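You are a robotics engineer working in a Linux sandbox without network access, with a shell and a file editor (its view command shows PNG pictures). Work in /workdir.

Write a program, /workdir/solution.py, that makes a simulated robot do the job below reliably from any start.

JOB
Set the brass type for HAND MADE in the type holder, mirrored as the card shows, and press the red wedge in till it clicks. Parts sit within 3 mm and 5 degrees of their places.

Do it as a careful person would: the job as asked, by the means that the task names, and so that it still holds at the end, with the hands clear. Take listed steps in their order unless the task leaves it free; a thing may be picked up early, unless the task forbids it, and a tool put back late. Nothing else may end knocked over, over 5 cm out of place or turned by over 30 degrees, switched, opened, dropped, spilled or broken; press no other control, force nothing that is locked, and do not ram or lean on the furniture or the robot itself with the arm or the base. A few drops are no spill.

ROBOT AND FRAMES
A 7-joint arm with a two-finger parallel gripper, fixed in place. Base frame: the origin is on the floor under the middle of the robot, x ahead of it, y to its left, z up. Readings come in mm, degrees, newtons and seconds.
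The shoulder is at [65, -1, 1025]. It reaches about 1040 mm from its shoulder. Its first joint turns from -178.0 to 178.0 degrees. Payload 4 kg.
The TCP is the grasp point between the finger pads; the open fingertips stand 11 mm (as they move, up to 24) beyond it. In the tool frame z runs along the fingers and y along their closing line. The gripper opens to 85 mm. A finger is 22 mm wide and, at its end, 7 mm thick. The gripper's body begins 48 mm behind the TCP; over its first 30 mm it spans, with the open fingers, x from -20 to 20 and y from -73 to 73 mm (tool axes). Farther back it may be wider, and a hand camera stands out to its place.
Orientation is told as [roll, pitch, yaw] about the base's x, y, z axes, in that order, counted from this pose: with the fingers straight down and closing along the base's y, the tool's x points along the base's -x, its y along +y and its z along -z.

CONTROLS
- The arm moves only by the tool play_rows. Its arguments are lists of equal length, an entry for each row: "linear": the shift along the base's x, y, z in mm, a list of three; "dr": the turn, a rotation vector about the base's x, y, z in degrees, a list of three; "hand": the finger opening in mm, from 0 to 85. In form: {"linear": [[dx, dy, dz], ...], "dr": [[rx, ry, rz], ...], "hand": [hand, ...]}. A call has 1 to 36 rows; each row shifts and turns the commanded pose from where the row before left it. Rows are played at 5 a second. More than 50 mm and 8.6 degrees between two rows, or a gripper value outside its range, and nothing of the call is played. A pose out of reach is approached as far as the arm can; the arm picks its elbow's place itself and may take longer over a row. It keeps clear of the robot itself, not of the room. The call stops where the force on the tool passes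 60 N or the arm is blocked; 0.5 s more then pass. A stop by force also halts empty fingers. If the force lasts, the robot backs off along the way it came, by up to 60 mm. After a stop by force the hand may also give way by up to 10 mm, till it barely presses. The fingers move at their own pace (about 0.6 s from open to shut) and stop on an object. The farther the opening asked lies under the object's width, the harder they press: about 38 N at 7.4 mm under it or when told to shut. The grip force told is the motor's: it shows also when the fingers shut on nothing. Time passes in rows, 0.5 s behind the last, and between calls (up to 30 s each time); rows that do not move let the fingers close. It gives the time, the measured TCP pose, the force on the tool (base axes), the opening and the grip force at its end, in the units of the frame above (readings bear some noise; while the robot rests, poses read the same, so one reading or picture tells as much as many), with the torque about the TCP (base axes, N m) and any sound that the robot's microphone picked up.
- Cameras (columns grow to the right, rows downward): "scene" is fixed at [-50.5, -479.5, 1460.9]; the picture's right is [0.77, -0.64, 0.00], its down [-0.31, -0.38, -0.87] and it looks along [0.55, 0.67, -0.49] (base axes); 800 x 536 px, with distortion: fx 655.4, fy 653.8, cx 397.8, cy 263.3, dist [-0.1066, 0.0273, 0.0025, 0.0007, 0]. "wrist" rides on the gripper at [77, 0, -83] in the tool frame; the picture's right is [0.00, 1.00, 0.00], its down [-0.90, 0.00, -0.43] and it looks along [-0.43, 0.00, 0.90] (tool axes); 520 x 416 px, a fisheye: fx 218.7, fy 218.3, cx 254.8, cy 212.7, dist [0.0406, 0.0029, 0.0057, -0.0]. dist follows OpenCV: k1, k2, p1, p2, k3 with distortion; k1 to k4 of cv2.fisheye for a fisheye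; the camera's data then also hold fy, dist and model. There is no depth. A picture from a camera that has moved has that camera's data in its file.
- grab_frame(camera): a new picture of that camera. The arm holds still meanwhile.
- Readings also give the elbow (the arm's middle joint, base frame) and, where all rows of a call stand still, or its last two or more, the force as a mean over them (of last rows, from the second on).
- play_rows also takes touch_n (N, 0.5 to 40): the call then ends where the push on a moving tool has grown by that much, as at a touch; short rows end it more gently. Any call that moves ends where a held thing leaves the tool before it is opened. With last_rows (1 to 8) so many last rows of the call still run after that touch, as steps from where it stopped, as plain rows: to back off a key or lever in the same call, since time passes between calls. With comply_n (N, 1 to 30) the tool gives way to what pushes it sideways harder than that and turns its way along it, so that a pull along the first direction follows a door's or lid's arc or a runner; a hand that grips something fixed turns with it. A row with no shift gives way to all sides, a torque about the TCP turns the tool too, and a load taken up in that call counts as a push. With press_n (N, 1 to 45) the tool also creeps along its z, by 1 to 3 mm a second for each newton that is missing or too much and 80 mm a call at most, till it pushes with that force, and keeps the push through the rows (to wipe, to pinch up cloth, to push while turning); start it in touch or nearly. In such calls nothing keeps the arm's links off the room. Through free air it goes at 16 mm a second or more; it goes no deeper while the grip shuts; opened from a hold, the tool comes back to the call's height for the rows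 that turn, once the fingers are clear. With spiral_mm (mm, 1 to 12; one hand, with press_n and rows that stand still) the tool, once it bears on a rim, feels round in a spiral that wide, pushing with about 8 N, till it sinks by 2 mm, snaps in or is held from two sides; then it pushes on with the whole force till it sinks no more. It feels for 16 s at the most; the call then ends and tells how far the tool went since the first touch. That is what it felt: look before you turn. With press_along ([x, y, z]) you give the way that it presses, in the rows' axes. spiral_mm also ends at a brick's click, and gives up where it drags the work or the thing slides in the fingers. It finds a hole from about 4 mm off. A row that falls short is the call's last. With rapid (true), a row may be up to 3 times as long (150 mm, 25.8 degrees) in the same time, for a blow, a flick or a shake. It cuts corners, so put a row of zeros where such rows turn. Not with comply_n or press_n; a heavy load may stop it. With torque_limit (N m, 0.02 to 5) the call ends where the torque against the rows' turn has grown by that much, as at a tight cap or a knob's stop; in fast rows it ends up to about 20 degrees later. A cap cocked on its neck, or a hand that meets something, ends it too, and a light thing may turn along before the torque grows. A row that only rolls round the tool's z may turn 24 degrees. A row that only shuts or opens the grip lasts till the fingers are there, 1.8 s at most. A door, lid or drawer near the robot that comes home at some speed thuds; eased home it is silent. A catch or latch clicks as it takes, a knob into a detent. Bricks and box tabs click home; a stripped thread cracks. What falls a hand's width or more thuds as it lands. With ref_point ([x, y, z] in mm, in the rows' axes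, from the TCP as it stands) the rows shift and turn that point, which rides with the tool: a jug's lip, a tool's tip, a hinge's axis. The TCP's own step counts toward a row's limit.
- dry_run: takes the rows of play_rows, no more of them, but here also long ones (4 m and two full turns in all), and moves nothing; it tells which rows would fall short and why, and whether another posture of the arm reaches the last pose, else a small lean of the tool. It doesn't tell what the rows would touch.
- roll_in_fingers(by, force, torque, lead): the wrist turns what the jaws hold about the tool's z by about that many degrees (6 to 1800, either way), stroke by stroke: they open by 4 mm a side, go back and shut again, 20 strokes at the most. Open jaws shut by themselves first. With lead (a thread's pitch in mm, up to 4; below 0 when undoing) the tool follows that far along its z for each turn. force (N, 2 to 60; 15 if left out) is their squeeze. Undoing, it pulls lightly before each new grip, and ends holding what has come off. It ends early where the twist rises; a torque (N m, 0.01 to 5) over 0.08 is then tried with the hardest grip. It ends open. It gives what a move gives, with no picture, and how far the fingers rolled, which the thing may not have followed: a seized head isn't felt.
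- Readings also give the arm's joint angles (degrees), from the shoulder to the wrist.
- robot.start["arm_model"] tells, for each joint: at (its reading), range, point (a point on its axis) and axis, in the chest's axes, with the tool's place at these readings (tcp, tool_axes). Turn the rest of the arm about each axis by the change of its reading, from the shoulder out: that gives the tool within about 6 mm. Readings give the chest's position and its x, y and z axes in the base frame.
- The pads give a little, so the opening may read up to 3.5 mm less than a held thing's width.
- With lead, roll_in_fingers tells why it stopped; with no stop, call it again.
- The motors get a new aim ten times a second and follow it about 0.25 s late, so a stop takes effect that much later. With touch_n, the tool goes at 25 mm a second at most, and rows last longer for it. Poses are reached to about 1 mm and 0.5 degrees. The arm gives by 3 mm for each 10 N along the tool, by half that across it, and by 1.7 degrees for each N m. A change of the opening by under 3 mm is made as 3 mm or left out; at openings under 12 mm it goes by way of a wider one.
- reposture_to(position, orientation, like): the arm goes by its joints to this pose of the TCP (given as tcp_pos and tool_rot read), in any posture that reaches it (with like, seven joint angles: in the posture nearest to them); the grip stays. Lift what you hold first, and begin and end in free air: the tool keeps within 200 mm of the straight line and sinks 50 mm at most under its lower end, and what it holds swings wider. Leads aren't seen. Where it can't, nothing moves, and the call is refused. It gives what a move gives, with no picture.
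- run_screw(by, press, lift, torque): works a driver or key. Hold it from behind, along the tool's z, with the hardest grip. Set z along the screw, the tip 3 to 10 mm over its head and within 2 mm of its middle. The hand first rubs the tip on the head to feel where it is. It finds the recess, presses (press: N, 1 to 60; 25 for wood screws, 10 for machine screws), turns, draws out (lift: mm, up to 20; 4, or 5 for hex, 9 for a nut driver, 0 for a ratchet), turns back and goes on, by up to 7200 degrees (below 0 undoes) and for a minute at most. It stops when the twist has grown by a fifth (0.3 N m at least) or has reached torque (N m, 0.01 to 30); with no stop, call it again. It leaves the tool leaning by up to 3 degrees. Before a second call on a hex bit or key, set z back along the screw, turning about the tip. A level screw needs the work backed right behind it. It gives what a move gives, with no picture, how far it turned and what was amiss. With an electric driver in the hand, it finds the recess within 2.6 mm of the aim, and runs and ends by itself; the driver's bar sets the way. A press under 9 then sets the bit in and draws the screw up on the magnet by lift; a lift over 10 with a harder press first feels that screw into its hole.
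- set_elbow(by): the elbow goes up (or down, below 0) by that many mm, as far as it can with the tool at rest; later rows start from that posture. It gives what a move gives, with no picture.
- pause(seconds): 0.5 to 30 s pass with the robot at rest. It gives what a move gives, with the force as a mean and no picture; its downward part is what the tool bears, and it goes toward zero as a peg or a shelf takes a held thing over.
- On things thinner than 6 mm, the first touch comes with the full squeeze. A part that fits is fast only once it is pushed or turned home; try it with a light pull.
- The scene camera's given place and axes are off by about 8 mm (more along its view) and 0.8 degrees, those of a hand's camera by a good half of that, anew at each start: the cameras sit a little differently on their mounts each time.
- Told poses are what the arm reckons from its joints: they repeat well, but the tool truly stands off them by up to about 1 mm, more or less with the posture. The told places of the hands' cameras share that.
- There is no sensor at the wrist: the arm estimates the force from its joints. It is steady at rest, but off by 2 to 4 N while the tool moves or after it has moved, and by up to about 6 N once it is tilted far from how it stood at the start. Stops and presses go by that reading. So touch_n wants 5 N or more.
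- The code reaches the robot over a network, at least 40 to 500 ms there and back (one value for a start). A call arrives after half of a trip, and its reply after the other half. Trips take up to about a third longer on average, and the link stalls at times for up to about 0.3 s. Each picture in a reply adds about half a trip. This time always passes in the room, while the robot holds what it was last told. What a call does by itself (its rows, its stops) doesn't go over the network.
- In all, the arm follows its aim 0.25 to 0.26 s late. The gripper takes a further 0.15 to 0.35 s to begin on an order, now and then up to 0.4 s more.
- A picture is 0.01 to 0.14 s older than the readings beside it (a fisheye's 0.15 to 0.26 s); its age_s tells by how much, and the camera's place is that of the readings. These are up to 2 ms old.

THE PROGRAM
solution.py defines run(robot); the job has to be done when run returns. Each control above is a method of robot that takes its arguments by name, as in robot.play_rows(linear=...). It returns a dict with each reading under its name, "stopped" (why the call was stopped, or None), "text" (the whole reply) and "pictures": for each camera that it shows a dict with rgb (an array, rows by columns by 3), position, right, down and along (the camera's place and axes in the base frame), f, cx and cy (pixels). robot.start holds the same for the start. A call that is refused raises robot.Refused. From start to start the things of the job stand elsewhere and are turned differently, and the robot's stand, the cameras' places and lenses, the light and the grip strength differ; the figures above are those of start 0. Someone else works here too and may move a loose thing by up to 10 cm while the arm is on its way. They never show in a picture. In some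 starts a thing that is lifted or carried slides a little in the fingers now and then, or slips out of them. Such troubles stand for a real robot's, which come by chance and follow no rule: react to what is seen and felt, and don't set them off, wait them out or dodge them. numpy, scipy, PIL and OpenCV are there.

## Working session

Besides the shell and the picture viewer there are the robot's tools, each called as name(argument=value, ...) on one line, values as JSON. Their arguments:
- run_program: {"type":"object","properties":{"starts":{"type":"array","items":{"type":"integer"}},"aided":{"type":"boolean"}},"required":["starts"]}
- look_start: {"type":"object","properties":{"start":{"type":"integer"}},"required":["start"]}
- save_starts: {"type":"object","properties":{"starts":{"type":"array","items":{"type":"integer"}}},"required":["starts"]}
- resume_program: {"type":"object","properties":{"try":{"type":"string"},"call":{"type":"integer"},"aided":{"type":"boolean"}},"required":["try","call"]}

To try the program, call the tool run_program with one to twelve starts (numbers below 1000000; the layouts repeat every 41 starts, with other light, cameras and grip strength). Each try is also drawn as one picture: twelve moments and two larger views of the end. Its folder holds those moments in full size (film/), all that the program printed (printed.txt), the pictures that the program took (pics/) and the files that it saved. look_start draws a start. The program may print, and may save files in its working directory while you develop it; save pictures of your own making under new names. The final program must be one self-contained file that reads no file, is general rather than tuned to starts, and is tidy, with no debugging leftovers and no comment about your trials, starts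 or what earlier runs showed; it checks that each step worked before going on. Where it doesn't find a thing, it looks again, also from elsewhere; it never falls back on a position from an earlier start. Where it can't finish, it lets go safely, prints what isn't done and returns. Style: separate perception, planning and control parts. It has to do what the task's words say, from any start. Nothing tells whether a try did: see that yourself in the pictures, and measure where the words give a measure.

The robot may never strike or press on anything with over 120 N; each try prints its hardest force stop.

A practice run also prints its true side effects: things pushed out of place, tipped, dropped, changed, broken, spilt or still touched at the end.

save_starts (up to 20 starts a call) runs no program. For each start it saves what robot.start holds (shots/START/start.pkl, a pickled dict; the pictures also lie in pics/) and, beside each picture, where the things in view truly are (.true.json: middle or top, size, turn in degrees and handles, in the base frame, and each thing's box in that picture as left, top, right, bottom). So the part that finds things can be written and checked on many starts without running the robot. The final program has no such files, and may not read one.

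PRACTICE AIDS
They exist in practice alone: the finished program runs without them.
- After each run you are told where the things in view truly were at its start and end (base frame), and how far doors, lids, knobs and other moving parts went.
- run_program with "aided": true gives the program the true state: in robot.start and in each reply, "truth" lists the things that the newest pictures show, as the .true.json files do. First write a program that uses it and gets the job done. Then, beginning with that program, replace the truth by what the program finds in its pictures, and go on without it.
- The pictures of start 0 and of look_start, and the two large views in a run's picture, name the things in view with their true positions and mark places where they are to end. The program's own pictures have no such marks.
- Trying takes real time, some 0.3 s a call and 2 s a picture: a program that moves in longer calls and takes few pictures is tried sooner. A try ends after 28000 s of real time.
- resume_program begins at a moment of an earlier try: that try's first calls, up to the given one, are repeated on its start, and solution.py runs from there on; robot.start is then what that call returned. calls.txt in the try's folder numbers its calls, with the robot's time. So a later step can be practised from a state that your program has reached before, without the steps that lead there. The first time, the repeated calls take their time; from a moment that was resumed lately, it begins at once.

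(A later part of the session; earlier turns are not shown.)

```bash
cd /workdir && wc -l src/*.py && cat build.sh && cat src/a_parts.py src/a_robot.py
```

```text
  136 src/a_parts.py
   35 src/a_robot.py
  626 src/b_view.py
   69 src/d_scene.py
  313 src/e_plan.py
   86 src/f_arm.py
  345 src/g_job.py
 1610 total
#!/bin/bash
cd /workdir
if [ "$1" = final ]; then cat src/*.py > solution.py; else cat src/*.py dev/spy.py dev/wrap.py > solution.py; fi
python -c "exec(open('/workdir/solution.py').read())"
"""Set brass type for HAND MADE in the type holder and lock it with the wedge.

The file has four parts: the dimensions of the parts, perception (pictures to
poses), planning (poses to grasps) and control (grasps to motions), and last
the job that ties them together. Lengths are in mm, angles in degrees.
"""
from dataclasses import dataclass, field, replace
from functools import lru_cache
from itertools import chain, islice, product

import cv2
import numpy as np
from scipy import ndimage
from scipy.optimize import least_squares
from scipy.spatial import Delaunay
from scipy.spatial.transform import Rotation

# ============================================================================
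# The parts
# ============================================================================

TEXT = "HAND MADE"                  # set from the handle's end of the slot on
BLANK, WEDGE = " ", "wedge"

# A block's frame: origin under its middle, x across the letter, y up the letter.
WIDTH = {"H": 15.0, "A": 16.0, "N": 15.0, "D": 15.0, "M": 18.0, "E": 13.0,
         "T": 14.0, "L": 13.0, "K": 15.0, BLANK: 11.0, WEDGE: 16.0}
DEPTH = 17.0                        # of every block and of the wedge, across the slot
BODY_HEIGHT, FACE_HEIGHT = 20.0, 23.0
STROKE, LETTER_HEIGHT = 2.6, 13.4
TWO_WAY = ("H", "N", BLANK, WEDGE)  # these look the same after a half turn

_STEM, _LEFT_STEM = [(1, -1), (1, 1)], [(-1, -1), (-1, 1)]
_BOWL = [(-np.sin(a), np.cos(a)) for a in np.linspace(0, np.pi, 7)]
GLYPHS = {                          # middle lines of the strokes, mirrored as type is
    "H": [_STEM, _LEFT_STEM, [(-1, 0), (1, 0)]],
    "A": [[(-1, -1), (0, 1), (1, -1)], [(-0.45, -0.42), (0.45, -0.42)]],
    "N": [_STEM, _LEFT_STEM, [(-1, -1), (1, 1)]],
    "D": [_STEM, [(1, 1)] + _BOWL + [(1, -1)]],
    "M": [_STEM, _LEFT_STEM, [(-1, 1), (0, -0.48), (1, 1)]],
    "E": [_STEM, [(-1, 1), (1, 1)], [(-1, -1), (1, -1)], [(-0.6, 0), (1, 0)]],
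    "T": [[(-1, 1), (1, 1)], [(0, -1), (0, 1)]],
    "L": [_STEM, [(-1, -1), (1, -1)]],
    "K": [_STEM, [(1, -0.15), (-1, 1)], [(0.25, 0.25), (-1, -1)]],
}

# The wedge, standing: a steel foot tapered at its bottom, a neck, a red knob.
TAPER_TOP, FOOT_TOP, NECK_TOP, KNOB_TOP = 5.0, 14.0, 17.0, 31.0
NECK_RADIUS, KNOB_RADIUS = 4.6, 7.5

# The holder's frame: origin in the middle of its top, x toward the handle.
HOLDER_LENGTH, HOLDER_WIDTH, HOLDER_HEIGHT = 187.5, 50.5, 36.0
HANDLE_END = 204.0
SLOT_LENGTH, SLOT_DEPTH = 151.5, 10.0
TRAY_LENGTH, TRAY_WIDTH, TRAY_FLOOR, TRAY_RIM = 250.0, 200.0, 5.0, 9.0
CARD_HEIGHT = 121.0

UP = np.array([0.0, 0.0, 1.0])


def turn(axis, degrees):
    """Rotation matrix about "x", "y" or "z"."""
    c, s = np.cos(np.radians(degrees)), np.sin(np.radians(degrees))
    return np.array({"x": [[1, 0, 0], [0, c, -s], [0, s, c]],
                     "y": [[c, 0, s], [0, 1, 0], [-s, 0, c]],
                     "z": [[c, -s, 0], [s, c, 0], [0, 0, 1]]}[axis], float)


def heading(degrees):
    return turn("z", degrees)[:, 0]


def bearing(vector):
    return float(np.degrees(np.arctan2(vector[1], vector[0])))


def wrap(degrees, period=360.0):
    return (degrees + period / 2) % period - period / 2


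def at_height(point, z):
    return np.array([point[0], point[1], z], float)


def apart(a, b):
    """Level distance between two points."""
    return float(np.hypot(a[0] - b[0], a[1] - b[1]))


def grid(xs, ys, z=0.0):
    """Points (rows by y, columns by x) of a level grid."""
    x, y = np.meshgrid(xs, ys)
    return np.stack([x, y, np.full(x.shape, float(z))], -1)


def span(half, step):
    """Evenly spaced values from about -half to half, with 0 among them."""
    n = int(round(half / step))
    return np.arange(-n, n + 1) * float(step)


@dataclass(frozen=True)
class Pose:
    """A frame: its origin and its axes (columns)."""
    p: np.ndarray
    R: np.ndarray

    @staticmethod
    def level(point, yaw):
        return Pose(np.asarray(point, float), turn("z", yaw))

    @property
    def yaw(self):
        return bearing(self.R[:, 0])

    def out(self, points):
        return np.asarray(points, float) @ self.R.T + self.p

    def into(self, points):
        return (np.asarray(points, float) - self.p) @ self.R

    def __matmul__(self, other):
        return Pose(self.out(other.p), self.R @ other.R)

    def inverse(self):
        return Pose(-self.p @ self.R, self.R.T)

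    def shifted(self, by):
        return Pose(self.p + by, self.R)

    def nudged(self, dx, dy, dyaw):
        """Shifted level and turned about the vertical through the origin."""
        return Pose(self.p + [dx, dy, 0.0], turn("z", dyaw) @ self.R)


IDENTITY = Pose(np.zeros(3), np.eye(3))


# ---------------------------------------------------------------- the robot

OPEN, AJAR, SHUT = 85.0, 32.0, 0.0
FINGER_WIDTH = 22.0
TOOL_DOWN = np.diag([-1.0, 1.0, -1.0])
CAMERA_ON_TOOL = np.array([77.0, 0.0, -83.0])
WRIST_ON_TOOL = np.array([0.0, 0.0, -309.5])
SHOULDER = np.array([60.0, 0.0, 1025.0])
WRIST_NEAREST, WRIST_REACH = 310.0, 716.0


def fingertip(opening):
    """How far the fingertips stand beyond the TCP; they swing on links."""
    return float(np.sqrt(57.15 ** 2 - (opening / 2 - 5.3) ** 2) - 33.0)


def azimuth(point):
    return bearing(point - SHOULDER)


def tool_at(point, yaw, pitch=0.0):
    """The tool with its camera trailing the heading yaw; a pitch over 0 raises the camera."""
    return Pose(np.asarray(point, float), turn("z", yaw) @ turn("y", pitch) @ TOOL_DOWN)


def wrist_turn(tool):
    """How far the tool's heading is from the shoulder's direction; the wrist's stop is at 180."""
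    return wrap(bearing(tool.R[:, 1]) + 90 - azimuth(tool.p))


def tool_yaw(tool):
    """The tool's heading, counted so that no way between two of them passes the wrist's stop."""
    return azimuth(tool.p) - 180 + wrist_turn(tool)
```

```bash
cd /workdir && cat src/e_plan.py
```

```text
# ============================================================================
# Planning
# ============================================================================

def turn_between(a, b):
    """The turn from one pose of the tool to another: a swing about the vertical and a tilt (rotation vector)."""
    swing = tool_yaw(b) - tool_yaw(a)
    return swing, Rotation.from_matrix(turn("z", -swing) @ b.R @ a.R.T).as_rotvec(degrees=True)


def between(a, b, share):
    swing, tilt = turn_between(a, b)
    tilted = Rotation.from_rotvec(share * tilt, degrees=True).as_matrix()
    return Pose(a.p + share * (b.p - a.p), turn("z", share * swing) @ tilted @ a.R)


def way_through(poses, step, turn_step):
    """Poses at most a step apart, on straight lines through the given ones (without the first)."""
    way = []
    for a, b in zip(poses, poses[1:]):
        swing, tilt = turn_between(a, b)
        count = int(np.ceil(max(np.linalg.norm(b.p - a.p) / step, np.linalg.norm([swing, *tilt]) / turn_step, 1)))
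        way += [between(a, b, k / count) for k in range(1, count + 1)]
    return way


def rows_along(way, hand):
    pairs = list(zip(way, way[1:]))
    return {"linear": [(b.p - a.p).tolist() for a, b in pairs],
            "dr": [Rotation.from_matrix(b.R @ a.R.T).as_rotvec(degrees=True).tolist() for a, b in pairs],
            "hand": [float(hand)] * len(pairs)}


def nearest_on(way, pose):
    """The pose on a way that the tool has got to."""
    choices = []
    for a, b in zip(way, way[1:]):
        line = b.p - a.p
        share = np.clip((pose.p - a.p) @ line / (line @ line + 1e-9), 0, 1)
        turned = Rotation.from_matrix(b.R @ a.R.T).as_rotvec() * share
        choices.append(Pose(a.p + share * line, Rotation.from_rotvec(turned).as_matrix() @ a.R))

    def gap(choice):
        return np.linalg.norm(choice.p - pose.p) + 40 * np.linalg.norm(choice.R - pose.R)

    best = min(choices, key=gap)
    return best if gap(best) < 5 else pose


# ---------------------------------------------------------------- room for the hand

SURVEY_HEIGHT = SHOULDER[2] + 190   # of the camera while the bench's height isn't known
CRUISE = 92.0           # height of the TCP over the bench at which a held part clears the set type
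GRIP_HEIGHT = 7.5       # of the fingertips over the foot of a part that goes into the slot
TIP_PITCH = 50.0        # a part is tipped up from this pitch to 90 degrees less


def raised(tool, bench):
    return Pose(at_height(tool.p, max(tool.p[2], bench + CRUISE)), tool.R)


def in_reach(tool):
    return WRIST_NEAREST < np.linalg.norm(tool.out(WRIST_ON_TOOL) - SHOULDER) < WRIST_REACH and abs(wrist_turn(tool)) < 155


def in_work_area(point):
    return 250 < apart(point, SHOULDER) < 760


def across(holder):
    """The heading across the holder that points more toward the robot."""
    return azimuth(holder.p) + 180 + wrap(holder.yaw + 90 - azimuth(holder.p), 180)


def viewpoint(eye, yaw=None, pitch=0.0):
    """The tool with its camera at a point, leant outward as far as the arm's reach demands."""
    tool = tool_at(eye, azimuth(eye) + 180 if yaw is None else yaw, pitch)
    for lean in range(0, 35, 5):
        R = Rotation.from_rotvec(heading(azimuth(eye) - 90) * lean, degrees=True).as_matrix() @ tool.R
        leant = Pose(eye - R @ CAMERA_ON_TOOL, R)
        if in_reach(leant):
            break
    return leant


@lru_cache(None)
def hand_points(opening):
    """Points all over the two pads, and over the rest of the hand, in the tool's frame."""
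    def block(xs, ys, zs, step):
        axes = [np.linspace(a, b, int(abs(b - a) / step) + 2) for a, b in (xs, ys, zs)]
        points = np.stack(np.meshgrid(*axes), -1).reshape(-1, 3)
        return np.vstack([points, points * [1, -1, 1]])

    inner, tip, half = opening / 2, fingertip(opening), FINGER_WIDTH / 2
    pads = block((-half, half), (inner, inner + 7.5), (tip, tip - 19), 6)
    rest = [block((-14, 14), (inner, inner + 17), (tip - 19, tip - 38), 10),
            block((-20, 20), (inner, inner + 36), (tip - 38, -48), 14),
            block((-38, 38), (0, 45), (-72, -160), 22),
            block((58, 93), (0, 25), (-70, -105), 12),
            block((-35, -55), (0, 25), (-75, -115), 14)]
    return pads, np.vstack(rest)


def room(points, scene, without):
    """The distance of points from the holder and from all parts but one."""
    boxes = [(Pose(part.middle, part.pose.R), [WIDTH[part.kind], DEPTH, part.height])
             for part in scene.row + scene.loose if part is not without]
    below = scene.holder.shifted(-HOLDER_HEIGHT / 2 * UP)
    boxes.append((below, [HOLDER_LENGTH, HOLDER_WIDTH, HOLDER_HEIGHT]))
    boxes.append((below.shifted(below.R[:, 0] * HANDLE_END / 2), [HANDLE_END, 30.0, 30.0]))
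    return np.min([np.linalg.norm(np.maximum(np.abs(pose.into(points)) - np.array(size) / 2, 0), axis=-1)
                   for pose, size in boxes], 0)


def clutter_room(tool, scene):
    """How far the hand's low parts are from the clutter, which leans or stands back from its near edge."""
    points = tool.out(np.vstack(hand_points(AJAR)))
    height = points[:, 2] - scene.bench
    nearer = points - 0.4 * height[:, None] * heading(azimuth(tool.p))
    return scene.ground.from_clutter(nearer[height < CARD_HEIGHT + 8]).min(initial=100.0) - scene.keep_off


def detour(start, goal, scene):
    """A pose to pass on the way, nearer to the robot, if the straight way would brush the card."""
    def least_room(via):
        return min(clutter_room(pose, scene) for pose in way_through([start, *via, goal], 25.0, 20.0))

    middle = between(start, goal, 0.5)
    choices = [[]] + [[middle.shifted(-pull * heading(azimuth(middle.p)))] for pull in (40, 80, 120)]
    enough = min(0.0, clutter_room(start, scene), clutter_room(goal, scene)) - 3.0
    return next((via for via in choices if least_room(via) > enough), max(choices, key=least_room))


def hand_room(tool, scene, without):
    """The open hand's least distance from things; all of it but the pads is to keep 4 mm more."""
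    pads, rest = (tool.out(points) for points in hand_points(AJAR))
    return min(room(pads, scene, without).min(), room(rest, scene, without).min() - 4, clutter_room(tool, scene),
               rest[:, 2].min() - scene.bench - TRAY_RIM - 2)


def free_spots(scene, part):
    """Places to put a part down, on the tray or on wood that is surely the bench; the handiest first."""
    borne = [scene.tray.out(rectangle(TRAY_LENGTH, TRAY_WIDTH, 0)), scene.tray.out(rectangle(TRAY_LENGTH + 170, 110, 0)),
             scene.holder.out(rectangle(HOLDER_LENGTH, HOLDER_WIDTH, 0)), part.middle + circle(12, 0)]
    spots = scene.tray.out(grid(span(520, 13), span(260, 13)).reshape(-1, 3))
    spots = spots[Delaunay(np.vstack(borne)[:, :2]).find_simplex(spots[:, :2]) >= 0]
    inside = scene.over_tray(spots)
    on_wood = (inside < -28) & (scene.ground.from_clutter(spots) > 40)
    spots[:, 2] = np.where(on_wood, scene.bench, scene.bench + TRAY_FLOOR)
    spots = spots[(on_wood | (inside > 32)) & (room(spots + 10 * UP, scene, part) > 28)]

    def cost(spot):
        return apart(spot, part.middle) + 150 * (scene.over_tray(spot) < 0) + 4 * max(apart(spot, SHOULDER) - 630, 0)

    return sorted((spot for spot in spots if 330 < apart(spot, SHOULDER) < 720), key=cost)


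# ---------------------------------------------------------------- grasps and moves

@dataclass(frozen=True)
class Move:
    """A part, the tool's pose in the part's frame, and where the part is to rest (None: in the slot)."""
    part: Part
    grasp: Pose
    goal: Pose = None

    @property
    def pick(self):
        return self.part.pose @ self.grasp

    def drop(self, scene):
        return (self.goal or slot_place(scene, self.part.kind)) @ self.grasp

    def way(self, scene):
        drop = self.drop(scene)
        above = raised(self.pick, scene.bench)
        return [above, self.pick, above, raised(drop, scene.bench), drop]


def snug_place(scene, kind):
    """The pose of the next part in the slot, with no gap in the row."""
    before = sum(WIDTH[part.kind] for part in scene.row)
    return scene.holder @ Pose.level([SLOT_LENGTH / 2 - before - WIDTH[kind] / 2, 0, -SLOT_DEPTH], 0)


def slot_place(scene, kind):
    """Where the next part is lowered: a block a little way from the row, the wedge amid what is left."""
    x = (scene.row_end() - SLOT_LENGTH / 2) / 2 if kind == WEDGE else scene.row_end() - WIDTH[kind] / 2 - 3.0
    return scene.holder @ Pose.level([x, 0, -SLOT_DEPTH], 0)


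def pad_outline(tool, length=0.0):
    """The corners of the shut pads' end, and the points that far up their edges."""
    half, tip = FINGER_WIDTH / 2, fingertip(DEPTH)
    return tool.out([[x, 0, z] for x in (-half, half) for z in (tip, tip - length)])


def slot_moves(scene, part, spare=0.0):
    """Straight into the slot. The pads take the part across it and stay clear of the row."""
    height = GRIP_HEIGHT + (4.0 if scene.over_slot(part.middle) else 0.0)
    as_read = 0 if part.pose.R[:, 1] @ heading(azimuth(part.middle)) > 0 or part.kind not in TWO_WAY else 180
    moves = []
    for half_turn in (0, 180) if part.kind in TWO_WAY else (0,):
        turned = replace(part, pose=part.pose @ Pose.level(np.zeros(3), half_turn))
        for yaw in (0, 180):
            for pitch in (0, -6, 6, -12, 12):
                tool = tool_at(np.zeros(3), yaw, pitch)
                pads = pad_outline(tool, BODY_HEIGHT - height)
                grasp = tool.shifted([WIDTH[part.kind] / 2 - 1.0 - pads[:, 0].max(), 0, height - pads[:, 2].min()])
                cost = 30 * abs(pitch) + abs(wrist_turn(turned.pose @ grasp) - 60) + (half_turn != as_read)
                moves.append((cost, Move(turned, grasp)))
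    for _, move in sorted(moves, key=lambda pair: pair[0]):
        if all(map(in_reach, move.way(scene))) and hand_room(move.pick, scene, part) > 0.8 + spare:
            yield move


def rising_sides(part):
    """The level directions of which one has to come to the top to bring a fallen part nearer to standing."""
    if part.pose.R[2, 2] > -0.5:
        return [bearing(part.pose.R[:, 2])]
    return [part.pose.yaw, part.pose.yaw + 180]


def lean_headings(scene, spot):
    """Where the hand may lean at a spot: along the bench and a little toward the robot, best away from the holder."""
    side = 1 if wrap(azimuth(spot) - azimuth(scene.holder.p)) > 0 else -1
    return [azimuth(spot) + side * angle for angle in (112, 135, -112, -135)]


def tip_moves(scene, part, spots, spare=0.0):
    """A quarter turn about the line between the pads, which stands a lying part up."""
    for side in rising_sides(part):
        if not 92 < abs(wrap(side - azimuth(part.middle))) < 150:
            continue
        foot = Pose.level(at_height(part.middle, part.floor), side)
        foot = foot.shifted(foot.R[:, 0] * foot.into(part.corners)[:, 0].min())
        tool = tool_at(np.zeros(3), 0, TIP_PITCH)
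        pads = pad_outline(tool)
        pick = foot @ tool.shifted([pads[:, 0].max() - pads[:, 0].min() + 2.2, 0, 1.5] - pads[pads[:, 2].argmin()])
        if not in_reach(raised(pick, scene.bench)) or hand_room(pick, scene, part) < 2.0 + spare:
            continue
        for spot in spots:
            for lean in lean_headings(scene, spot):
                R = turn("z", lean + 180) @ turn("y", -90) @ turn("z", -side) @ part.pose.R
                goal = replace(part, pose=Pose(spot, R)).moved_to(spot)
                move = Move(part, part.pose.inverse() @ pick, goal.pose)
                if all(map(in_reach, move.way(scene))) and hand_room(move.drop(scene), scene, part) > 2.0 + spare:
                    yield move


def top_grasps(scene, part):
    """Deep grasps from above, in the part's frame; the least tilted and least crowded first."""
    level = [k for k in range(3) if abs(part.pose.R[2, k]) < 0.7 and (k < 2 or part.kind != WEDGE)]
    middle = part.pose.out([0, 0, (TAPER_TOP + FOOT_TOP) / 2]) if part.kind == WEDGE else part.middle
    floor = max(part.floor, scene.holder.p[2] - 0.7) if scene.over_holder(middle) else part.floor
    found = []
    for k, side, pitch, roll in product(level, (90, -90), (0, -10, 10, -20, 20, -30, 30), (0, -9, 9, -18, 18)):
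        tool = tool_at(np.zeros(3), bearing(part.pose.R[:, k]) + side, pitch)
        tool = Pose(tool.p, Rotation.from_rotvec(heading(bearing(part.pose.R[:, k]) + side) * roll, degrees=True).as_matrix() @ tool.R)
        pads = pad_outline(tool)
        lowest = pads[:, 2].min() - (AJAR / 2 + 7.5) * abs(tool.R[2, 1])
        tool = tool.shifted(at_height(middle - pads.mean(0), floor + 2.0 - lowest))
        for aside in (0, -6, 6) if roll == 0 else (0,):
            grasp = tool.shifted(aside * np.cross(tool.R[:, 1], UP))
            if in_reach(raised(grasp, scene.bench)):
                gap = hand_room(grasp, scene, part)
                cost = abs(pitch) + 4 * abs(roll) + 3 * abs(aside) + 5 * (k == 2) + 20 * max(3 - gap, 0)
                found.append((cost, gap, part.pose.inverse() @ grasp))
    return [grasp for _, gap, grasp in sorted(found, key=lambda entry: entry[0]) if gap > -0.5]


def shift_moves(scene, part):
    """To a free spot, turned so that the part can go on from there."""
    grasps = top_grasps(scene, part)[:12]
    for spot in free_spots(scene, part) if grasps else []:
        if any(kind == part.kind and apart(spot, used) < 10 for kind, used in scene.used_spots):
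            continue
        if part.upright:
            turns = [0, scene.holder.yaw - part.pose.yaw]
        else:
            turns = [lean - side for lean in lean_headings(scene, spot) for side in rising_sides(part)]
        for degrees in turns:
            there = replace(part, pose=Pose(spot, turn("z", degrees) @ part.pose.R)).moved_to(spot)
            after = replace(scene, loose=[there if other is part else other for other in scene.loose])
            if not next(slot_moves(after, there, 2.5) if part.upright else tip_moves(after, there, [spot], 2.5), None):
                continue
            for grasp in grasps:
                move = Move(part, grasp, there.pose)
                if all(map(in_reach, move.way(scene))) and hand_room(move.drop(scene), scene, part) > 4.0:
                    yield move
                    break


def moves_for(scene, kind):
    """Moves that bring a part of a kind nearer to the slot, with the part they take; the most direct first."""
    parts = sorted((part for part in scene.loose if part.kind == kind),
                   key=lambda part: (not scene.over_holder(part.middle), apart(part.middle, SHOULDER)))
    for scene in (scene, replace(scene, keep_off=-25.0)):
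        for part in parts:
            direct = slot_moves(scene, part) if part.upright else tip_moves(scene, part, free_spots(scene, part))
            yield from ((part, move) for move in chain(direct, shift_moves(scene, part)))


def holder_viewpoint(scene, tool):
    """The tool near a pose over the slot, shifted so that its camera sees the holder's nearer end."""
    tool = raised(tool, scene.bench)
    ahead = np.sign(np.cross(tool.R[:, 1], UP) @ scene.holder.R[:, 0])
    x, _, height = scene.holder.into(tool.out(CAMERA_ON_TOOL))
    pitch = np.degrees(np.arcsin(tool.R[2, 0]))
    inside = np.clip(ahead * x + HOLDER_LENGTH / 2, 12, height * np.tan(np.radians(26 + pitch)) - 12)
    return tool.shifted(scene.holder.R[:, 0] * (ahead * (inside - HOLDER_LENGTH / 2) - x))
```

```bash
cd /workdir && cat src/d_scene.py src/f_arm.py src/g_job.py
```

```text
# ---------------------------------------------------------------- what is known of the scene

@dataclass
class Scene:
    """Where things are: the row of set blocks and the loose parts, wherever they rest."""
    bench: float
    ground: Ground
    tray: Pose
    holder: Pose
    row: list
    loose: list
    used_spots: list = field(default_factory=list)  # (kind, spot) where parts were shifted to
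    keep_off: float = 10.0          # the hand's least distance from the clutter

    def over_tray(self, points):
        """How far points lie inside the tray's outline."""
        return -(np.abs(self.tray.into(points))[..., :2] - [TRAY_LENGTH / 2, TRAY_WIDTH / 2]).max(-1)

    def over_holder(self, point, margin=0.0):
        return bool((np.abs(self.holder.into(point))[:2] < np.array([HOLDER_LENGTH, HOLDER_WIDTH]) / 2 + margin).all())

    def over_slot(self, point):
        return bool((np.abs(self.holder.into(point))[:2] < [SLOT_LENGTH / 2, 4.0]).all())

    def spot_under(self, point):
        """The point of the bench, tray or holder under a point."""
        if self.over_holder(point):
            return at_height(point, self.holder.p[2] - SLOT_DEPTH * self.over_slot(point))
        return at_height(point, self.bench + TRAY_FLOOR * (self.over_tray(point) > 0))

    def settled(self, part):
        """A part whose height was measured, put on the floor that is about that high, if there is one."""
        floors = self.bench + np.array([0, TRAY_FLOOR, HOLDER_HEIGHT - SLOT_DEPTH, HOLDER_HEIGHT])
        drop = min(floors - part.floor, key=abs)
        return replace(part, pose=part.pose.shifted(drop * UP)) if abs(drop) < 2.5 else part

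    def knows(self, point):
        return any(apart(point, part.middle) < 14 for part in self.row + self.loose)

    def row_end(self):
        """Where the set type ends, along the holder."""
        if not self.row:
            return SLOT_LENGTH / 2
        return self.holder.into(self.row[-1].pose.p)[0] - WIDTH[self.row[-1].kind] / 2

    def wanting(self):
        """The kinds of blocks that the text needs and that aren't known, in its order."""
        kinds = list(TEXT)
        for part in self.row + self.loose:
            if part.kind in kinds:
                kinds.remove(part.kind)
        return kinds

    def forget(self, part):
        self.loose = [other for other in self.loose if other is not part]

    def move_holder(self, holder):
        shift = holder @ self.holder.inverse()
        self.holder, self.row = holder, [replace(part, pose=shift @ part.pose) for part in self.row]

    def may_be_part(self, point):
        """Whether a spot of colour lies on the tray, the holder or the wood near them."""
        if self.over_tray(point) > -12 or self.over_holder(point, 12):
            return True
        line = np.linspace(self.tray.p, self.holder.p, 20)
        ring = point + circle(30, 0)
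        return min(apart(point, on) for on in line) < 260 and self.ground.woody(ring).mean() > 0.4


# ============================================================================
# Control
# ============================================================================

class Trouble(Exception):
    """A step did not work out."""


class Arm:
    """Straight moves, guarded moves and pictures, on top of the robot's calls."""
    ROWS, ROW_TURN = 36, 8.0

    def __init__(self, robot):
        self.robot = robot
        self.mount = IDENTITY
        self.clicks = 0
        self.note(robot.start)
        self.aim, self.hand = self.pose, OPEN

    def note(self, reply):
        rotation = Rotation.from_euler("xyz", reply["tool_rot"], degrees=True).as_matrix()
        self.pose = Pose(np.array(reply["tcp_pos"], float), rotation @ TOOL_DOWN)
        self.opening = float(reply["grip_width"])
        self.force = np.array(reply.get("mean force", reply["ft_force"]), float)
        heard = reply.get("text", "").partition("heard")[2]
        self.clicks += "snap" in heard or "click" in heard

    @property
    def holding(self):
        return self.hand == SHUT and self.opening > 6.0

    def play(self, poses, **options):
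        """One row for each pose. Returns why the robot stopped, or None."""
        for first in range(0, len(poses), self.ROWS):
            way = [self.aim] + poses[first:first + self.ROWS]
            try:
                reply = self.robot.play_rows(**rows_along(way, self.hand), **options)
            except self.robot.Refused as refusal:
                raise Trouble(f"a move was refused: {refusal}") from None
            self.note(reply)
            self.aim = way[-1]
            if "out of reach" in reply["text"]:
                self.aim = self.pose
                raise Trouble("a pose was out of reach")
            if reply["stopped"]:
                self.aim = nearest_on(way, self.pose) if "touch_n" in options else self.pose
                return reply["stopped"]
        return None

    def go(self, *targets, hand=None):
        """Through free air."""
        self.hand = self.hand if hand is None else hand
        step = 26.0 if self.holding else 40.0
        stopped = self.play(way_through([self.aim, *targets], step, self.ROW_TURN) + [targets[-1]])
        if stopped:
            raise Trouble(f"the arm {stopped}")
        self.aim = self.aim.shifted((self.pose.p - self.aim.p) / 2)

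    def feel(self, target, force=9.0, step=4.0):
        """Toward a target, stopping at a touch. Returns how far above it the tool ends."""
        self.play(way_through([self.aim, target], step, 2.0), touch_n=force)
        return self.pose.p[2] - target.p[2]

    def push(self, by):
        """A short, slow move against something; the arm's own give makes the force."""
        target = self.aim.shifted(by)
        return self.play(way_through([self.aim, target], 2.0, 2.0) + [target] * 2)

    def grip(self, opening):
        """Opens or shuts the fingers, without leaning on anything."""
        self.hand = opening
        at_ease = self.aim if np.linalg.norm(self.pose.p - self.aim.p) < 1.5 else Pose(self.pose.p, self.aim.R)
        self.play([at_ease] * 3)

    def can_follow(self, poses):
        way = way_through([self.aim, *poses], 200.0, 40.0)[:self.ROWS]
        try:
            return "fall short" not in self.robot.dry_run(**rows_along([self.aim] + way, self.hand))["text"]
        except self.robot.Refused:
            return False

    def look(self):
        picture = self.robot.grab_frame(camera="wrist")["pictures"]["wrist"]
        return View(picture, self.pose, self.opening, self.mount)


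# ============================================================================
# The job
# ============================================================================

class Typesetter:
    MOST_SETBACKS, MOST_MOVES = 14, 60
    GOOD_FIT, FAIR_FIT = 0.7, 0.5

    def __init__(self, robot):
        self.arm = Arm(robot)
        self.bench = self.scene = None
        self.taken_from = None          # the tool's pose when it took what it holds
        self.depth_readings = []        # the grip's readings across blocks
        self.moves, self.calibrated, self.locked = 0, False, False

    def run(self):
        for setbacks in range(self.MOST_SETBACKS):
            try:
                survey = self.survey(setbacks)
                if not self.calibrated:
                    self.calibrate(survey)
                self.take_stock(survey)
                while len(self.scene.row) < len(TEXT):
                    self.advance(TEXT[len(self.scene.row)])
                while not self.wedge_in_slot():
                    self.advance(WEDGE)
                self.press_wedge()
                self.check_result()
                print("The type is set and the wedge has clicked in.")
                break
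            except Trouble as trouble:
                print(f"Setback: {trouble}.")
                self.let_go()
        else:
            done = TEXT[:len(self.scene.row)] if self.scene else ""
            print(f"Not finished: of '{TEXT}', '{done}' is set; the wedge is {'' if self.locked else 'not '}locked.")
        self.withdraw()

    # ------------------------------------------------------------ getting about

    def travel(self, tool, hand=None):
        """Up to the cruising height, across, and down to a pose."""
        way = [self.arm.aim, tool]
        if self.bench is not None:
            way = [raised(pose, self.bench) for pose in way]
        if self.scene:
            way[1:1] = detour(*way, self.scene)
        if way[0].p[2] > self.arm.aim.p[2] + 5 and hand is not None and hand != self.arm.hand:
            self.arm.go(way[0])
        self.arm.go(*way, tool, hand=hand)

    def look_from(self, point, height=175.0, yaw=None):
        """A picture from a height over the bench, or from higher if the card is in the way."""
        tools = (viewpoint(at_height(point, self.bench + z), yaw) for z in np.arange(height, 400, 20))
        self.travel(next(tool for tool in tools if not self.scene or clutter_room(tool, self.scene) > 0), AJAR)
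        return self.arm.look()

    def let_go(self):
        """Puts back what the hand holds and opens it."""
        try:
            if self.arm.holding:
                self.travel(self.taken_from.shifted(25 * UP))
                self.arm.feel(self.taken_from.shifted(-6 * UP), 7.0, 2.0)
        except Trouble as trouble:
            print(f"While putting a part back, {trouble}.")
        self.arm.grip(AJAR)

    def withdraw(self):
        try:
            if self.bench is not None:
                self.travel(viewpoint(at_height(self.arm.aim.p, self.bench + 290)))
        except Trouble as trouble:
            print(f"While withdrawing, {trouble}.")

    # ------------------------------------------------------------ finding things

    def survey(self, attempt):
        """Pictures of the whole work place; each attempt takes them from other places."""
        radius, offset = 530 + (0, -40, 40)[attempt % 3], (0, 7)[attempt % 2]
        views = []
        for angle in np.arange(86, 0, -21) + offset:
            eye = at_height(SHOULDER + radius * heading(angle), SURVEY_HEIGHT)
            self.travel(viewpoint(eye, angle - 90, 8), OPEN)
            views.append(self.arm.look())
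        return views

    def find_tray(self, survey):
        """The clearest pale rectangle of the tray's size that has brass on it."""
        spots = [spot for view in survey for spot in colour_spots(view, self.bench + 15, brass)]
        for tray in Chart(survey, self.bench + TRAY_FLOOR).plates(TRAY_LENGTH, TRAY_WIDTH):
            if in_work_area(tray.p) and sum(on_tray(tray, spot) for spot in spots) >= 3:
                return tray
        raise Trouble("the tray wasn't found")

    def find_holder(self, chart, tray):
        """Takes a closer look at each grey bar of the holder's size, from over the card's height."""
        guesses = chart.plates(HOLDER_LENGTH, HOLDER_WIDTH)
        if self.scene:
            guesses.insert(1, self.scene.holder)
        for guess in guesses:
            if in_work_area(guess.p) and not on_tray(tray, guess.p):
                guess = Pose(at_height(guess.p, self.bench + HOLDER_HEIGHT), guess.R)
                view = self.look_from(guess.p, 250, across(guess))
                holder = fit_holder(view, guess, 14.0)
                if holder:
                    return toward_handle(view, holder)
        raise Trouble("the holder wasn't found")

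    def calibrate(self, survey):
        """Finds how the camera sits on the hand, from the letters on the tray, and the bench's height."""
        self.bench = bench_height(survey)
        tray = self.find_tray(survey)
        views = self.look_around(tray)
        sightings = letter_sightings(views, tray)
        if len(sightings) < 20:
            raise Trouble("too few letters were read on the tray")
        mount, face_z, errors = calibrate_mount(views, sightings, tray.p[2] + FACE_HEIGHT)
        if np.percentile(errors, 75) > 0.7 or np.linalg.norm(mount.p) > 25:
            raise Trouble("the pictures of the tray don't agree")
        self.arm.mount, self.bench = mount, face_z - FACE_HEIGHT - TRAY_FLOOR
        for view in survey:
            view.seat(mount)
        rise = self.touch_holder(self.find_holder(Chart(survey, self.bench + 20), tray))
        self.arm.mount, _, _ = calibrate_mount(views, sightings, face_z + rise, z_known=True)
        self.bench += rise
        self.calibrated = True

    def look_around(self, tray):
        """Pictures of the tray with the hand turned several ways; the way down to it is felt."""
        stations = ((120, 0, 185), (60, -45, 225), (0, -70, 195), (0, 70, 225), (-60, 45, 190), (-120, 0, 200))
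        tools = [viewpoint(at_height(tray.out([along, 0, 0]), self.bench + height), azimuth(tray.p) + 180 + side)
                 for side, along, height in stations]
        above = viewpoint(at_height(tray.p, SURVEY_HEIGHT), tool_yaw(tools[0]))
        self.arm.go(above, hand=OPEN)
        if self.arm.feel(tools[0], 12.0, 8.0) > 5.0:
            self.arm.go(above)
            raise Trouble("the bench is higher than it looked")
        views = []
        for tool in tools:
            self.arm.go(tool)
            views.append(self.arm.look())
        return views

    def touch_holder(self, holder):
        """By how much the holder's top is felt higher than it was seen."""
        tools = [holder @ tool_at([0, 0, fingertip(AJAR)], yaw) for yaw in (0, 180)]
        tool = min(tools, key=lambda tool: abs(wrist_turn(tool)))
        self.travel(tool.shifted(32 * UP), AJAR)
        self.arm.feel(tool.shifted(-28 * UP), 8.0, 2.0)
        before = self.arm.pose.p[2]
        self.arm.push(-4 * UP)
        rise = self.arm.pose.p[2] - tool.p[2]
        if before - self.arm.pose.p[2] > 2.5 or abs(rise) > 22:
            raise Trouble("the holder wasn't felt where it was seen")
        return rise

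    def take_stock(self, survey):
        """Finds the tray, the holder, the row in it and all loose parts afresh."""
        for view in survey:
            view.seat(self.arm.mount)
        chart, tray = Chart(survey, self.bench + 20), self.find_tray(survey)
        holder = self.find_holder(chart, tray)
        self.scene = scene = Scene(self.bench, Ground(chart, tray, holder), tray, holder, [], [])
        over_holder = self.read_holder()
        over_tray = [self.look_from(scene.tray.out([x, 0, 0]), 190) for x in (-55, 55)]
        doubtful = []
        for view in over_tray:
            for spot in colour_spots(view, self.bench + 15, brass, 40.0):
                if scene.over_tray(spot) > 5 and not scene.knows(spot):
                    block = read_block(showing(over_tray, spot) or [view], scene.spot_under(spot))
                    if block.score > self.GOOD_FIT and (block.kind != BLANK or block.score > 0.85):
                        scene.loose.append(block)
                    else:
                        doubtful.append(spot)
        doubtful += [spot for view in over_holder for spot in colour_spots(view, scene.holder.p[2] + 8, brass, 40.0)
                     if scene.over_holder(spot, 5)]
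        astray = [spot for view in survey for spot in colour_spots(view, self.bench + 10, brass, 42.0)
                  if scene.over_tray(spot) < 15 and not scene.over_holder(spot, 15)]
        knobs = [spot for view in over_holder for spot in colour_spots(view, scene.holder.p[2] + 15, red, 40.0)
                 if scene.over_holder(spot, 5)]
        knobs += [spot for view in survey for spot in colour_spots(view, self.bench + 10, red, 42.0)]
        self.look_into(doubtful, lambda: (scene.wanting() or [BLANK])[0], 6)
        self.look_into(astray, lambda: (scene.wanting() or [None])[0], 6)
        self.look_into(knobs, lambda: None if any(part.kind == WEDGE for part in scene.loose) else WEDGE, 4)

    def read_holder(self):
        """Reads the row in the slot; returns the pictures."""
        scene = self.scene
        views = [self.look_from(scene.holder.out([x, 0, 0]), yaw=across(scene.holder)) for x in (40, -40)]
        for view in views:
            holder = fit_holder(view, scene.holder)
            if holder is None:
                raise Trouble("the holder isn't where it was")
            scene.holder = holder
        scene.row = read_row(views, scene.holder)
        return views

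    def look_into(self, spots, wanted, most):
        """Inspects spots that no known part explains, for the kind that wanted() names."""
        visited = []
        for spot in spots:
            new = not self.scene.knows(spot) and all(apart(spot, other) > 25 for other in visited)
            if new and wanted() and len(visited) < most and self.scene.may_be_part(spot):
                visited.append(spot)
                self.inspect(spot, wanted())

    def inspect(self, point, kind):
        """Looks at a place from three sides and notes the part there, if there is one."""
        scene = self.scene
        outward = azimuth(point)
        views = [self.look_from(point + 55 * heading(outward + side), yaw=outward + 180) for side in (0, 120, 240)]
        spot = scene.spot_under(point)
        part = read_wedge(views, spot) if kind == WEDGE else read_stray_block(views, spot, kind)
        part = refine(views, scene.settled(refine(views, part, rise=True)))
        if part.score < self.FAIR_FIT or scene.knows(part.middle) or not -3 < part.floor - self.bench < 55:
            return None
        scene.loose.append(part)
        return part

    # ------------------------------------------------------------ handling parts

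    def advance(self, kind):
        """Makes one move that brings a part of a kind to the slot or nearer to it."""
        self.moves += 1
        name = {BLANK: "blank", WEDGE: "wedge"}.get(kind, f"letter {kind}")
        if not any(part.kind == kind for part in self.scene.loose):
            raise Trouble(f"no {name} was found")
        options = islice(moves_for(self.scene, kind), 8 if self.moves <= self.MOST_MOVES else 0)
        part, move = next(((part, move) for part, move in options if self.arm.can_follow(move.way(self.scene))), (None, None))
        if move is None:
            raise Trouble(f"there is no way to take the {name}")
        move = self.pick(move, name)
        self.scene.forget(part)
        if move.goal:
            self.put_down(move, name)
        elif kind == WEDGE and self.arm.opening < np.median(self.depth_readings or [DEPTH]) - 0.55:
            self.arm.grip(AJAR)
            self.scene.loose.append(replace(move.part, pose=move.part.pose @ Pose.level(np.zeros(3), 90)))
        else:
            self.set_in_slot(move, name)

    def pick(self, move, name):
        """Checks that the part is still there, and grips it. Returns the move as it was gripped."""
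        self.travel(move.pick.shifted(40 * UP), AJAR)
        view = self.arm.look()
        part = refine([view], move.part)
        if part.kind == WEDGE and part.upright:
            part = replace(part, pose=Pose(part.pose.p, move.part.pose.R))
        if part.score < self.FAIR_FIT or apart(part.middle, move.part.middle) > 4.0:
            raise Trouble(f"the {name} isn't where it was")
        if any(15 < apart(spot, part.middle) < 40 and not self.scene.knows(spot)
               for spot in colour_spots(view, part.floor + 10, brass)):
            raise Trouble(f"something has come to lie beside the {name}")
        move = replace(move, part=part)
        self.arm.go(move.pick.shifted(28 * UP))
        short = self.arm.feel(move.pick)
        if short > 6.0:
            raise Trouble(f"the fingers met something on their way to the {name}")
        self.arm.grip(SHUT)
        self.taken_from = self.arm.aim
        across = np.ptp(part.corners @ move.pick.R[:, 1])
        if not self.arm.holding or (move.goal is None and abs(self.arm.opening - across) > 1.6):
            raise Trouble(f"the {name} wasn't gripped as planned")
        if move.goal is None and part.kind != WEDGE:
            self.depth_readings.append(self.arm.opening)
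        return replace(move, grasp=part.pose.inverse() @ move.pick.shifted(short * UP))

    def put_down(self, move, name):
        """Sets the held part down by touch, and looks how it rests."""
        tool = move.drop(self.scene)
        self.travel(tool.shifted(20 * UP))
        short = self.arm.feel(tool.shifted(-9 * UP), 7.0, 2.0)
        if not 2.0 < short < 22.0 or not self.arm.holding:
            raise Trouble(f"the {name} couldn't be put down")
        self.arm.grip(AJAR)
        expected = replace(move.part, pose=move.goal)
        self.scene.used_spots.append((expected.kind, expected.middle))
        part = self.inspect(expected.middle, move.part.kind)
        if part is None:
            raise Trouble(f"the {name} isn't where it was put")
        if part.kind == WEDGE and part.upright and expected.upright:
            self.scene.loose[-1] = replace(part, pose=Pose(part.pose.p, move.goal.R))

    def set_in_slot(self, move, name):
        """Lowers the held part into the slot, slides it up to the row and checks it there."""
        scene, kind = self.scene, move.part.kind
        self.travel(holder_viewpoint(scene, move.drop(scene)))
        holder = fit_holder(self.arm.look(), scene.holder)
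        if holder is None:
            raise Trouble("the holder isn't where it was")
        scene.move_holder(holder)
        spare = max(SLOT_DEPTH + 1.0 - pad_outline(move.grasp)[:, 2].min(), 0.0)
        for offset in ([0, 0, 0], [-1.2, 0, 0], [0, 1.2, 0], [0, -1.2, 0]):
            tool = move.drop(scene).shifted(holder.R @ offset + spare * UP)
            self.arm.go(raised(self.arm.aim, scene.bench), raised(tool, scene.bench))
            if self.arm.feel(tool, 11.0, 3.0) < 5.0:
                break
        else:
            raise Trouble(f"the {name} doesn't go into the slot")
        if not self.arm.holding:
            raise Trouble(f"the {name} slipped out over the slot")
        place = snug_place(scene, kind)
        if kind != WEDGE:
            way = place.into(self.arm.aim.p)[0] - move.grasp.p[0]
            self.arm.push(holder.R[:, 0] * (2.0 - way) + (self.arm.pose.p[2] - self.arm.aim.p[2]) * UP)
        self.arm.grip(AJAR)
        view = self.look_from(place.p, yaw=tool_yaw(tool))
        found = part_in_slot(view, place, kind)
        if found is None:
            raise Trouble(f"the {name} doesn't sit in its place")
        (scene.loose if kind == WEDGE else scene.row).append(found)

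    def wedge_in_slot(self):
        place = snug_place(self.scene, WEDGE)
        return next((part for part in self.scene.loose if part.kind == WEDGE and part.upright
                     and apart(part.pose.p, place.p) < 4.0 and part.floor < place.p[2] + 6.0), None)

    def press_wedge(self):
        """Presses on the knob with the shut fingers, harder and harder, until the catch is heard."""
        if self.locked:
            return
        top = at_height(self.wedge_in_slot().pose.p, self.scene.holder.p[2] - SLOT_DEPTH + KNOB_TOP + fingertip(SHUT))
        tool = min((tool_at(top, self.scene.holder.yaw + yaw) for yaw in (0, 180)), key=lambda tool: abs(wrist_turn(tool) - 60))
        self.travel(tool.shifted(15 * UP), SHUT)
        clicks, rest = self.arm.clicks, self.arm.force[2]
        if self.arm.feel(tool.shifted(-8 * UP), 7.0, 2.0) < 5.0:
            raise Trouble("the wedge wasn't felt under the fingers")
        while self.arm.clicks == clicks and self.arm.force[2] - rest < 50 and self.arm.aim.p[2] > top[2] - 45:
            if self.arm.push(-3 * UP):
                break
        self.locked = self.arm.clicks > clicks or self.arm.pose.p[2] < top[2] + 0.3
        self.arm.go(tool.shifted(15 * UP))
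        if not self.locked:
            raise Trouble("the wedge didn't click")

    def check_result(self):
        views = self.read_holder()
        if len(self.scene.row) < len(TEXT) or not part_in_slot(views[-1], snug_place(self.scene, WEDGE), WEDGE):
            raise Trouble("the last look doesn't show the finished row")


def run(robot):
    Typesetter(robot).run()
```

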